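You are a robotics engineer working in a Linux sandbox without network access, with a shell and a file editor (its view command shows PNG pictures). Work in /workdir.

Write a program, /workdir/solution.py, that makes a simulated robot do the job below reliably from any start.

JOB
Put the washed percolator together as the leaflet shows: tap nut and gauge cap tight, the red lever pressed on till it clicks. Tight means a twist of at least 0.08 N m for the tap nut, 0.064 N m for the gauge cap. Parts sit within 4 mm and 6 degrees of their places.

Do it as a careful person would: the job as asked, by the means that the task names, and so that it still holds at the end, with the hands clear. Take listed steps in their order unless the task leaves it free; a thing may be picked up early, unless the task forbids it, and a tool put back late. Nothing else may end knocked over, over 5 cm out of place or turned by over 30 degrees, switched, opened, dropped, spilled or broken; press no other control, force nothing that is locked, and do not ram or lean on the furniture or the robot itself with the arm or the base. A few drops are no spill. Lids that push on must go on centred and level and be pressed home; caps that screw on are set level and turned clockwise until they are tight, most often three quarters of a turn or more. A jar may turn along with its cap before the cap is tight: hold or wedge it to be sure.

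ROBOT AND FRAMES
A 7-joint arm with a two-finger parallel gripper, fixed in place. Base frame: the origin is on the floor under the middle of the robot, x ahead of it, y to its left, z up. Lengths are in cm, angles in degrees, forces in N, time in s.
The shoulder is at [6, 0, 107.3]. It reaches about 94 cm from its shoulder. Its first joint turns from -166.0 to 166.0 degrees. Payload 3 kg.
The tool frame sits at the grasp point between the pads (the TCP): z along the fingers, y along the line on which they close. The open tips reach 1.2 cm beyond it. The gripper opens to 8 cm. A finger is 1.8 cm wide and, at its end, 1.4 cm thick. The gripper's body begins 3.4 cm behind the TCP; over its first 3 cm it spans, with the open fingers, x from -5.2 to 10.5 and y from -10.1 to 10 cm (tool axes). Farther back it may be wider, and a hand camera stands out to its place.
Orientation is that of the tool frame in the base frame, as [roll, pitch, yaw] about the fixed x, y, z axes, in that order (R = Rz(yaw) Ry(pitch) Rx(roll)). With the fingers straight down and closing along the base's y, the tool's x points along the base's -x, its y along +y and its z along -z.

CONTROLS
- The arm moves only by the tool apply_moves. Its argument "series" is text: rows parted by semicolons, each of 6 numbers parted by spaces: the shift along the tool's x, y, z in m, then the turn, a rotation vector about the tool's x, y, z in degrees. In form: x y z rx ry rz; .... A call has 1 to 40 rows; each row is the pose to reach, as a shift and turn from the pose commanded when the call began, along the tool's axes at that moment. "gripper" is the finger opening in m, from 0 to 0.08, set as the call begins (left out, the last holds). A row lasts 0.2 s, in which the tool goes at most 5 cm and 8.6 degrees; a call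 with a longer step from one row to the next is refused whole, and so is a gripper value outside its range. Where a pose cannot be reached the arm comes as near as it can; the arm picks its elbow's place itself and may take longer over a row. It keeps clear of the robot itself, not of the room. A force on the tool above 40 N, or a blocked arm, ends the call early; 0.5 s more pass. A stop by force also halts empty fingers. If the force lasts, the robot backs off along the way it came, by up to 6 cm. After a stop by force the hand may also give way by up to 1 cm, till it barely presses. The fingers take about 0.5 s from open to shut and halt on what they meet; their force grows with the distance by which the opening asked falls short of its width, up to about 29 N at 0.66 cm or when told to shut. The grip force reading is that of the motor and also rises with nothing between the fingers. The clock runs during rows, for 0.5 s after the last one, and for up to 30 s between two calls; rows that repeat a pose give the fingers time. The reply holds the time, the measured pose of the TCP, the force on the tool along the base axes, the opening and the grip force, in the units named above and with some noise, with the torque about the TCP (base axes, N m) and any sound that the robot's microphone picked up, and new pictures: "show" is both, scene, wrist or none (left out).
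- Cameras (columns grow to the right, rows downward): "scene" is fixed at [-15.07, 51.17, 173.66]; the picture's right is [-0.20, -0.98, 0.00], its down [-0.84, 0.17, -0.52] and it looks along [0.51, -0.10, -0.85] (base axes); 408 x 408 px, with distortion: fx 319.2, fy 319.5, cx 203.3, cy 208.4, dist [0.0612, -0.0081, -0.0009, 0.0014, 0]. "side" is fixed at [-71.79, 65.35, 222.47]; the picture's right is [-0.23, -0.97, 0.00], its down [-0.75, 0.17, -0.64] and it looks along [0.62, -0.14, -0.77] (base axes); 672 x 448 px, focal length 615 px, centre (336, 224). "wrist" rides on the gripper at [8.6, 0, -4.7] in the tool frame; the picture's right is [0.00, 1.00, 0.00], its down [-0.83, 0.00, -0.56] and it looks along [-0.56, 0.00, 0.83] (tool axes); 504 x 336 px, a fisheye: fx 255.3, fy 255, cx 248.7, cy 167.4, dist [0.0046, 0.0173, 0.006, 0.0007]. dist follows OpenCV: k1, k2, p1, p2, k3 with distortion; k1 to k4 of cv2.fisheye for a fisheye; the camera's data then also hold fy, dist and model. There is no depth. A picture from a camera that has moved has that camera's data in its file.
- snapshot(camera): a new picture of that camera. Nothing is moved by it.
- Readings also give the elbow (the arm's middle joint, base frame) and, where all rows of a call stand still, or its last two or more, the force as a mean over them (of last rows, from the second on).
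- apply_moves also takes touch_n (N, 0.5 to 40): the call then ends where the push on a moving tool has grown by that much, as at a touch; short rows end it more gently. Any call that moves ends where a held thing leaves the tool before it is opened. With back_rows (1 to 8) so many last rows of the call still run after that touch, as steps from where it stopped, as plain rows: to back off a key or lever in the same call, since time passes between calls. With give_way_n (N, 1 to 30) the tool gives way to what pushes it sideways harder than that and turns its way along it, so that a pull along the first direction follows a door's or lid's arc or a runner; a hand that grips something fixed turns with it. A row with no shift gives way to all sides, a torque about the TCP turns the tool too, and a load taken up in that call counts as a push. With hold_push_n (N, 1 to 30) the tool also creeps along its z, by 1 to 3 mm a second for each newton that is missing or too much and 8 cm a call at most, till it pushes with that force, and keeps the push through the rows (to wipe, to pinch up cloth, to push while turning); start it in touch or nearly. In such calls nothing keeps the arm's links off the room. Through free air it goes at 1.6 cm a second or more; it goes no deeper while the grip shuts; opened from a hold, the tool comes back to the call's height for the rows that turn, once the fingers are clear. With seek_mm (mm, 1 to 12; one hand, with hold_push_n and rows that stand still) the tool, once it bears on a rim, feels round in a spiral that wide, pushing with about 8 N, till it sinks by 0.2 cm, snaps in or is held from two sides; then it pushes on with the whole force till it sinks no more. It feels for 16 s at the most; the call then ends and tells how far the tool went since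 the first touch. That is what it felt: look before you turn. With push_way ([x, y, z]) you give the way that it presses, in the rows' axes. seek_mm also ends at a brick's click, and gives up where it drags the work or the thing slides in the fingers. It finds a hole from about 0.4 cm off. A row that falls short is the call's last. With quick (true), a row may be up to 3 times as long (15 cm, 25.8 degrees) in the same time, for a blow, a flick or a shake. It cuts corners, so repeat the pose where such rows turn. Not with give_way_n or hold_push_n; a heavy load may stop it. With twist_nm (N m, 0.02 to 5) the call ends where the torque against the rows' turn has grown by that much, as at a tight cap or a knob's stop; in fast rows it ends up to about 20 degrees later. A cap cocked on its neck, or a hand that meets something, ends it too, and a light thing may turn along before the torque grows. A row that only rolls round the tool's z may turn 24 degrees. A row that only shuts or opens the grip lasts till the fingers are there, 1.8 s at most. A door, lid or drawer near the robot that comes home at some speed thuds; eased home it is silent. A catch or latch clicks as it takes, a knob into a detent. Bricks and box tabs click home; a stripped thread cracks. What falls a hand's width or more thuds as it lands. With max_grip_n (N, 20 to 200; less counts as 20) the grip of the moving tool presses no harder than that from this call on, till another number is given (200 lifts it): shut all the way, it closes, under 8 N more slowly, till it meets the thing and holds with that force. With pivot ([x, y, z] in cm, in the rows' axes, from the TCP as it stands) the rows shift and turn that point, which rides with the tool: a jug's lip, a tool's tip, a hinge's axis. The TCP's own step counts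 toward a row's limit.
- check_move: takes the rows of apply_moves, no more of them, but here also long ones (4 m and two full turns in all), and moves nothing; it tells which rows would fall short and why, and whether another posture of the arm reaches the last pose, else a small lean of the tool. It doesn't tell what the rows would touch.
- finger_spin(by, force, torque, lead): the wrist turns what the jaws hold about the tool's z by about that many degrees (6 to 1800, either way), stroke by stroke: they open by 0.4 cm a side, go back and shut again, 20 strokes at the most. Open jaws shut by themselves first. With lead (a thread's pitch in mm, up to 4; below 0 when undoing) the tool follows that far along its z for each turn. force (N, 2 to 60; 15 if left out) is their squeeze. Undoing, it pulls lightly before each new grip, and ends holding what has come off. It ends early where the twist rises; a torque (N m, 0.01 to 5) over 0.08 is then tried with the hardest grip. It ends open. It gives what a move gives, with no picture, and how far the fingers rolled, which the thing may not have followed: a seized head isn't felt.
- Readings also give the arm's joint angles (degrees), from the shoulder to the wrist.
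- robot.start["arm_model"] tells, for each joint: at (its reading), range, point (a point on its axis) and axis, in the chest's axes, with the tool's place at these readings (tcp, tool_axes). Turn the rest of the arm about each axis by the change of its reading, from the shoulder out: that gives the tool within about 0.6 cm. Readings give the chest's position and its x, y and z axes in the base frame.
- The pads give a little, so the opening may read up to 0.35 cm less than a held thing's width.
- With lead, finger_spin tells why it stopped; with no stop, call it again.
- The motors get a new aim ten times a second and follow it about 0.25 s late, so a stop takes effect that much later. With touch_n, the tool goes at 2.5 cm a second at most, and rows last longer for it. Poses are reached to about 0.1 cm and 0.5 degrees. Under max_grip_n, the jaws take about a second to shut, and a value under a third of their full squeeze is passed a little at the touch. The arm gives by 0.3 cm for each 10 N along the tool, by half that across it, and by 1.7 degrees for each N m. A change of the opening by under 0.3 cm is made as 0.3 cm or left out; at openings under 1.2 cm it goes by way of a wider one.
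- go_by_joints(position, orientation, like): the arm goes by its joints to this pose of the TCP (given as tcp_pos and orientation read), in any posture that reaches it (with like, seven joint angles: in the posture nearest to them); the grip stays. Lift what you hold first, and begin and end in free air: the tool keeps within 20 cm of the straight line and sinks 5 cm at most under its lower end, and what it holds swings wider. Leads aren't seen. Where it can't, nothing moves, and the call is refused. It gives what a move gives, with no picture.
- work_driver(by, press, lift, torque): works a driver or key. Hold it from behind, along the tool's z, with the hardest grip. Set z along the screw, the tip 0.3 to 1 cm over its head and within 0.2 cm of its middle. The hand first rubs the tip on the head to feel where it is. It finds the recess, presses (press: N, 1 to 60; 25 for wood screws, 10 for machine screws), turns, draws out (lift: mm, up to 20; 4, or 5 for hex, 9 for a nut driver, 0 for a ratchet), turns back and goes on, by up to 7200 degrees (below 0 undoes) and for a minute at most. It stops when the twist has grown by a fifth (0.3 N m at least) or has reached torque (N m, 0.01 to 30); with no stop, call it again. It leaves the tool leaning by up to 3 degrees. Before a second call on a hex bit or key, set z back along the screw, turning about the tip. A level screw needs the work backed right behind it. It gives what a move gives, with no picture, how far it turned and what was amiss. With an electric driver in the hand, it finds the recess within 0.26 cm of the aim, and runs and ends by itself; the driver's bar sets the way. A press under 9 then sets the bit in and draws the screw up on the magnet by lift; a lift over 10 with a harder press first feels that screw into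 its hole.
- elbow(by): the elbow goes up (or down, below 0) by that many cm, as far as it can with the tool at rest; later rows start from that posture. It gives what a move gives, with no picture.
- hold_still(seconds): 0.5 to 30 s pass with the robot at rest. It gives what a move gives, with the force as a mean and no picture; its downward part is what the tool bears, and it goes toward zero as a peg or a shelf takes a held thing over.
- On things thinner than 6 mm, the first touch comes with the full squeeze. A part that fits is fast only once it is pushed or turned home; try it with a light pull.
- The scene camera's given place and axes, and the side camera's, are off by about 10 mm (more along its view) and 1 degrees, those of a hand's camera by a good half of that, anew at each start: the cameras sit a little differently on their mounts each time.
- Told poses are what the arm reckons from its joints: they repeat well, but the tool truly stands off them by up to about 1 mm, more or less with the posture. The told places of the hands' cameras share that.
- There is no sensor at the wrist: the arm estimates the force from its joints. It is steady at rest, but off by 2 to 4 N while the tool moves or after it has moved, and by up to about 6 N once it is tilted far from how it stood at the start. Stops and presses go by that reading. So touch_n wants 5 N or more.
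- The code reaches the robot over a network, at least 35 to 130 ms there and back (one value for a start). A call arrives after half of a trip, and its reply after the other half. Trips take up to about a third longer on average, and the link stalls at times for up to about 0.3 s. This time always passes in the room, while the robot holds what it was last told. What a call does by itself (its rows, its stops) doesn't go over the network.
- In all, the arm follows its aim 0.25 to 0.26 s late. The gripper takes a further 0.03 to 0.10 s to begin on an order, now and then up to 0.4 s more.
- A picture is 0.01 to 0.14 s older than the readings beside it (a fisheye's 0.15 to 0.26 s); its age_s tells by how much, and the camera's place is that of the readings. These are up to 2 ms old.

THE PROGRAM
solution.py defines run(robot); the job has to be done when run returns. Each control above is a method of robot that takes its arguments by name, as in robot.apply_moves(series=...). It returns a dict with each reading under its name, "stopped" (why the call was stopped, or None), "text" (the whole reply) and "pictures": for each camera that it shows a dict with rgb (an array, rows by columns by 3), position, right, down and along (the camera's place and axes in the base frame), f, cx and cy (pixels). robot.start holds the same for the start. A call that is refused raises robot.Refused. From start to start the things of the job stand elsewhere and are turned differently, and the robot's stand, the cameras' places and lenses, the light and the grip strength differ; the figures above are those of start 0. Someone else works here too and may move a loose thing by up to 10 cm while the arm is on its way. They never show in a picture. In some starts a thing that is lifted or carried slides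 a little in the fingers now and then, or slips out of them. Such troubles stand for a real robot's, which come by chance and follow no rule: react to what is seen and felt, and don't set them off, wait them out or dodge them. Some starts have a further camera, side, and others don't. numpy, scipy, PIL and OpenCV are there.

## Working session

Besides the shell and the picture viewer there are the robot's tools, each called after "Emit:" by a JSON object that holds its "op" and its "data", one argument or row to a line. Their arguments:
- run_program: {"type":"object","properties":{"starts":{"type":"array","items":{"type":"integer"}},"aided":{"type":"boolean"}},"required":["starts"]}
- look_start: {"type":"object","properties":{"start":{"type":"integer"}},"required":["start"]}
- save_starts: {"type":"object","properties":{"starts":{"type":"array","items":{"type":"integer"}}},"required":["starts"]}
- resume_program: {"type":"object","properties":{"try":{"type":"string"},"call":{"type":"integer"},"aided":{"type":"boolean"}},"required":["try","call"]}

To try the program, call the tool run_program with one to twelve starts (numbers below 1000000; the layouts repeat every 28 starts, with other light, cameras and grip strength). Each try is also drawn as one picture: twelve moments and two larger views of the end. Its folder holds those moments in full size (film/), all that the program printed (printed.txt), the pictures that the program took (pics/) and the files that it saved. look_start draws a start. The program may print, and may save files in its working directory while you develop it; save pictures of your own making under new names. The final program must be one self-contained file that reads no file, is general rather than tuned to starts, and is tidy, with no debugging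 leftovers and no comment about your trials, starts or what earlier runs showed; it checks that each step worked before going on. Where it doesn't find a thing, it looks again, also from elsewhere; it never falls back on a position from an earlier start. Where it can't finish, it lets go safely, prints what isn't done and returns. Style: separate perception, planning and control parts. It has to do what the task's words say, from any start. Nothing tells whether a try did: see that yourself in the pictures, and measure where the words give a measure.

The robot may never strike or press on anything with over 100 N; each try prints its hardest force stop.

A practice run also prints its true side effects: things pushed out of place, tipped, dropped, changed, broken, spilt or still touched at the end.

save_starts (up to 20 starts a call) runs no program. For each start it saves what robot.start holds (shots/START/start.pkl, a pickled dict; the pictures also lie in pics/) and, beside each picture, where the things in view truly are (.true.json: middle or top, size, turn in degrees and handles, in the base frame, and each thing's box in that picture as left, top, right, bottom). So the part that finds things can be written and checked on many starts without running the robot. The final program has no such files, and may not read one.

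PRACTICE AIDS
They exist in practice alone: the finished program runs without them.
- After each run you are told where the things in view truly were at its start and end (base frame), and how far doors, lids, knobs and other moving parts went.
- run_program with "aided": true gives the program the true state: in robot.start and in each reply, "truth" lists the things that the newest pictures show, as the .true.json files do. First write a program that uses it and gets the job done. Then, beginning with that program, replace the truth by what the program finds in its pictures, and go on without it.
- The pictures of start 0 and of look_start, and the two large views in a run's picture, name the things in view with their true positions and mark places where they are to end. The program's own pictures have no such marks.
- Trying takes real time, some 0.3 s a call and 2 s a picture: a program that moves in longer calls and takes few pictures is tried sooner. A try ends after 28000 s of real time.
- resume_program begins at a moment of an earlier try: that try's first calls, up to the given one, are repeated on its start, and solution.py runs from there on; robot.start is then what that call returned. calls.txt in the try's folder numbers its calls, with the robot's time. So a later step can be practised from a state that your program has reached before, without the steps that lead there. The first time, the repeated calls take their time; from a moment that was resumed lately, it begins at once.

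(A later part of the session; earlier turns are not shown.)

View /tmp/m134.png

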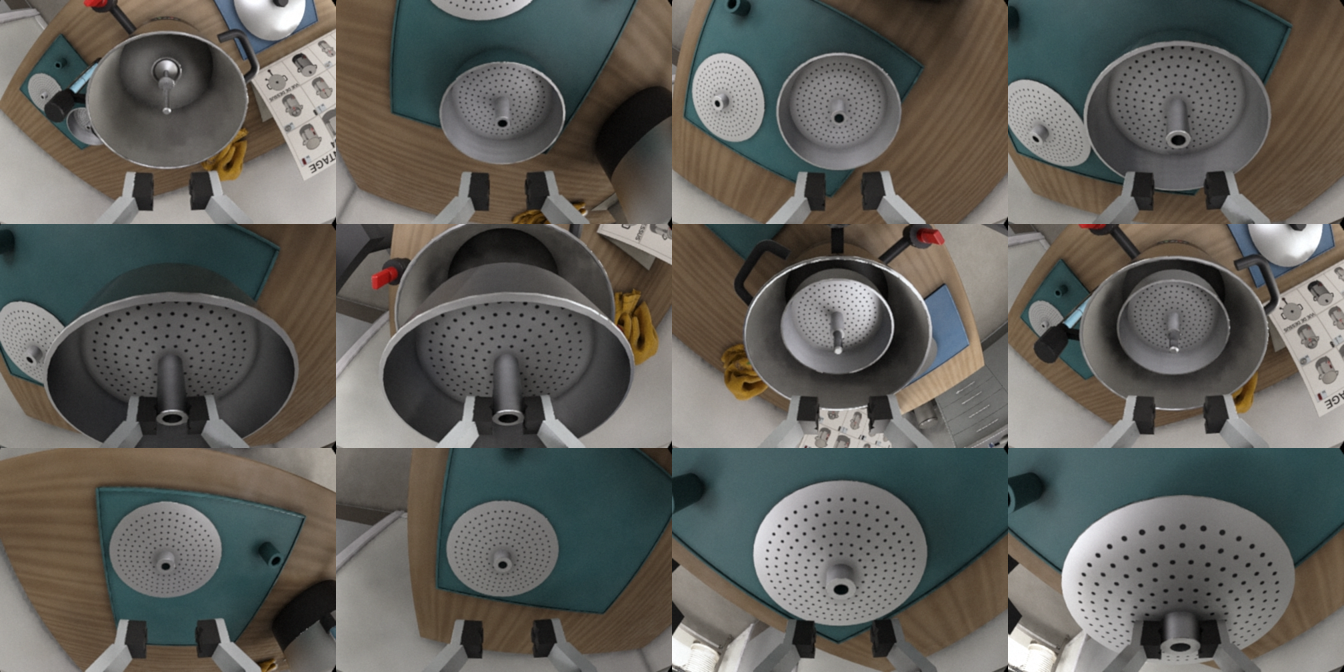

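View /workdir/runs/050_start147/film.png

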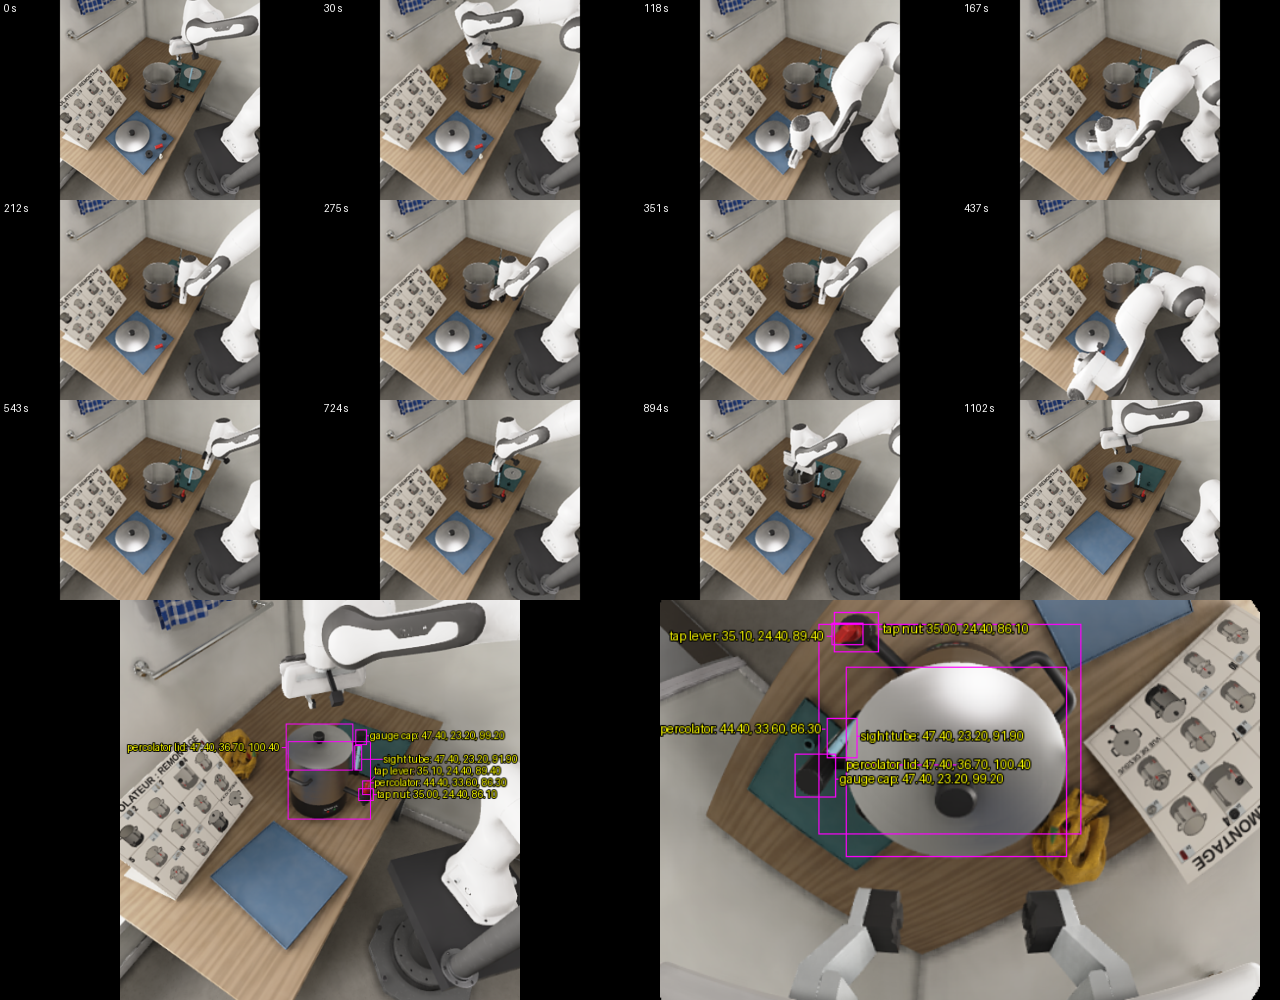

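Emit:
{"op": "run_program", "data": {
  "starts": [157,158,159,160]
}}

```text
start 157: the program ran to its end; ended at 1239 s after 457 calls; force stops 0; side effects: none; picture: runs/051_start157/film.png
truly, at the start (base frame, cm): percolator middle [43.7, 39.7, 86.3], turned -44.0 degrees; tap plunger middle [3.0, 58.7, 77.3], turned -151.0 degrees; sight tube middle [51.6, 17.7, 83.1], turned -45.0 degrees; pump stem middle [84.5, 24.7, 81.6], turned 166.0 degrees; filter basket middle [66.3, 28.1, 77.3], turned -45.0 degrees; spreader plate middle [63.1, 9.8, 75.8], turned -45.0 degrees; percolator lid middle [23.5, 65.0, 77.4], turned -48.0 degrees; tap nut middle [9.4, 54.3, 75.7], turned -140.0 degrees; tap lever middle [6.8, 60.4, 75.8], turned -116.0 degrees; gauge cap middle [18.2, 47.1, 76.3], turned -48.0 degrees; blue parts tray middle [20.0, 61.8, 74.5], turned -48.0 degrees
truly, at the end (base frame, cm): percolator middle [43.6, 39.6, 86.3], turned -44.0 degrees; tap plunger middle [34.5, 30.0, 85.8], turned -135.0 degrees; sight tube middle [46.9, 29.2, 91.9], turned -59.0 degrees; pump stem middle [46.6, 42.7, 89.6], turned -101.0 degrees; filter basket middle [46.6, 42.7, 91.7], turned 1.0 degrees; spreader plate middle [46.5, 42.7, 95.2], turned 16.0 degrees; percolator lid middle [46.5, 42.8, 100.4], turned 14.0 degrees; tap nut middle [34.5, 30.1, 86.1], turned -54.0 degrees; tap lever middle [34.5, 30.0, 89.4], turned 136.0 degrees; gauge cap middle [46.9, 29.2, 99.2], turned 15.0 degrees
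pump stem: a part slipped out of the fingers
pump stem: a part slipped out of the fingers
pump stem: a part slipped out of the fingers
filter basket: a part slipped out of the fingers
The percolator is put together.

start 158: the program ran to its end; ended at 959 s after 381 calls; force stops 0; side effects: none; picture: runs/051_start158/film.png
truly, at the start (base frame, cm): percolator middle [51.6, 48.0, 86.3], turned -45.0 degrees; tap plunger middle [14.0, 59.4, 76.4], turned -32.0 degrees; sight tube middle [60.8, 25.5, 83.1], turned -41.0 degrees; pump stem middle [87.5, 29.4, 82.4], turned -41.0 degrees; filter basket middle [74.8, 36.9, 77.3], turned -41.0 degrees; spreader plate middle [72.8, 18.4, 75.8], turned -41.0 degrees; percolator lid middle [31.7, 73.3, 77.4], turned -46.0 degrees; tap nut middle [19.5, 64.7, 75.7], turned -126.0 degrees; tap lever middle [26.5, 46.4, 75.0], turned -40.0 degrees; gauge cap middle [26.9, 55.2, 76.3], turned -46.0 degrees
truly, at the end (base frame, cm): percolator middle [51.6, 47.8, 86.3], turned -45.0 degrees; tap plunger middle [42.4, 38.5, 85.8], turned -17.0 degrees; sight tube middle [54.7, 37.4, 91.9], turned -10.0 degrees; pump stem middle [54.6, 50.8, 89.6], turned -15.0 degrees; filter basket middle [54.6, 50.8, 91.7], turned 4.0 degrees; spreader plate middle [54.6, 50.9, 95.2], turned 22.0 degrees; percolator lid middle [54.6, 50.9, 100.4], turned 14.0 degrees; tap nut middle [42.3, 38.5, 86.1], turned -42.0 degrees; tap lever middle [42.4, 38.5, 89.4], turned -44.0 degrees; gauge cap middle [54.7, 37.4, 99.2], turned -29.0 degrees
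gauge cap: the gauge cap is no longer where it was
pump stem: a part slipped out of the fingers
The percolator is put together.

start 159: the program ran to its end; ended at 1178 s after 468 calls; force stops 0; side effects: none; picture: runs/051_start159/film.png
truly, at the start (base frame, cm): percolator middle [70.4, -7.5, 86.3], turned -90.0 degrees; tap plunger middle [55.2, 41.1, 75.0], turned -20.0 degrees; sight tube middle [62.8, -30.9, 83.1], turned -98.0 degrees; pump stem middle [83.6, -48.8, 82.4], turned -118.0 degrees; filter basket middle [80.0, -36.4, 77.3], turned -98.0 degrees; spreader plate middle [63.3, -44.8, 75.8], turned -98.0 degrees; percolator lid middle [75.3, 26.1, 77.5], turned 67.0 degrees; tap nut middle [55.8, 28.6, 75.7], turned 7.0 degrees; tap lever middle [50.5, 13.6, 74.9], turned -153.0 degrees; gauge cap middle [58.5, 22.0, 76.3], turned 44.0 degrees; blue parts tray middle [69.0, 22.5, 74.5], turned -90.0 degrees
truly, at the end (base frame, cm): percolator middle [70.3, -7.6, 86.3], turned -90.0 degrees; tap plunger middle [57.1, -7.6, 85.8], turned -12.0 degrees; sight tube middle [65.1, -17.1, 91.9], turned -68.0 degrees; pump stem middle [74.6, -7.7, 89.6], turned -73.0 degrees; filter basket middle [74.6, -7.6, 91.7], turned -47.0 degrees; spreader plate middle [74.5, -7.6, 95.2], turned -71.0 degrees; percolator lid middle [74.6, -7.6, 100.4], turned 143.0 degrees; tap nut middle [57.1, -7.6, 86.1], turned 92.0 degrees; tap lever middle [57.1, -7.6, 89.4], turned -90.0 degrees; gauge cap middle [65.0, -17.1, 99.2], turned 16.0 degrees
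spreader plate: the spreader plate is no longer where it was
The percolator is put together.

start 160: the program ran to its end; ended at 865 s after 345 calls; force stops 0; side effects: none; picture: runs/051_start160/film.png
truly, at the start (base frame, cm): percolator middle [48.0, 30.4, 86.3], turned -45.0 degrees; tap plunger middle [9.8, 42.7, 77.2], turned 151.0 degrees; sight tube middle [59.8, 10.3, 83.1], turned -43.0 degrees; pump stem middle [82.8, 13.1, 82.4], turned 107.0 degrees; filter basket middle [74.0, 21.4, 77.3], turned -43.0 degrees; spreader plate middle [71.5, 2.9, 75.8], turned -43.0 degrees; percolator lid middle [24.9, 54.5, 77.4], turned 147.0 degrees; tap nut middle [11.3, 45.9, 75.7], turned -40.0 degrees; tap lever middle [15.0, 38.4, 76.0], turned 50.0 degrees; gauge cap middle [21.5, 37.2, 76.3], turned -40.0 degrees; teal parts tray middle [72.8, 11.9, 75.9], turned -43.0 degrees
truly, at the end (base frame, cm): percolator middle [48.0, 30.3, 86.3], turned -45.0 degrees; tap plunger middle [38.7, 21.0, 85.8], turned 121.0 degrees; sight tube middle [51.1, 19.9, 91.9], turned -58.0 degrees; pump stem middle [51.0, 33.3, 89.6], turned 168.0 degrees; filter basket middle [50.9, 33.4, 91.7], turned 2.0 degrees; spreader plate middle [50.9, 33.3, 95.2], turned 2.0 degrees; percolator lid middle [51.0, 33.3, 100.4], turned 115.0 degrees; tap nut middle [38.7, 21.0, 86.1], turned 44.0 degrees; tap lever middle [38.7, 21.0, 89.4], turned 135.0 degrees; gauge cap middle [51.0, 19.8, 99.2], turned -24.0 degrees
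The percolator is put together.
```

```bash
cd /workdir && cmp solution.py dev/final_049.py && echo same && sed -n 1,32p solution.py && grep -nE "open\(|truth|pickle|json|\bprint\(|trial|start [0-9]|TODO|debug" solution.py
```

```text
same
"""Puts the percolator together: tap, sight gauge, pump, basket, plate and lid.

Lengths are in cm, angles in degrees, forces in N. The file has four parts: the shapes of
the things, perception (hand camera), planning (arm model) and control (moves and job steps).
"""
from contextlib import suppress
from copy import copy
from dataclasses import dataclass, replace
from functools import cached_property
from itertools import product

import cv2
import numpy as np
from scipy import ndimage
from scipy.spatial import ConvexHull
from scipy.spatial.transform import Rotation

# ======================================================================================
# Geometry
# ======================================================================================

UP = np.array([0.0, 0.0, 1.0])


class Trouble(Exception):
    """A step did not go as it should."""


def norm(v):
    return np.linalg.norm(v, axis=-1)


1804:                print(f"{part.name}: {trouble}")
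1835:        print("The percolator is put together.")
1838:        print(f"Stopped: {trouble}. Not done:", ", ".join(p.name for p in PARTS if p not in job.scene.fitted))
```

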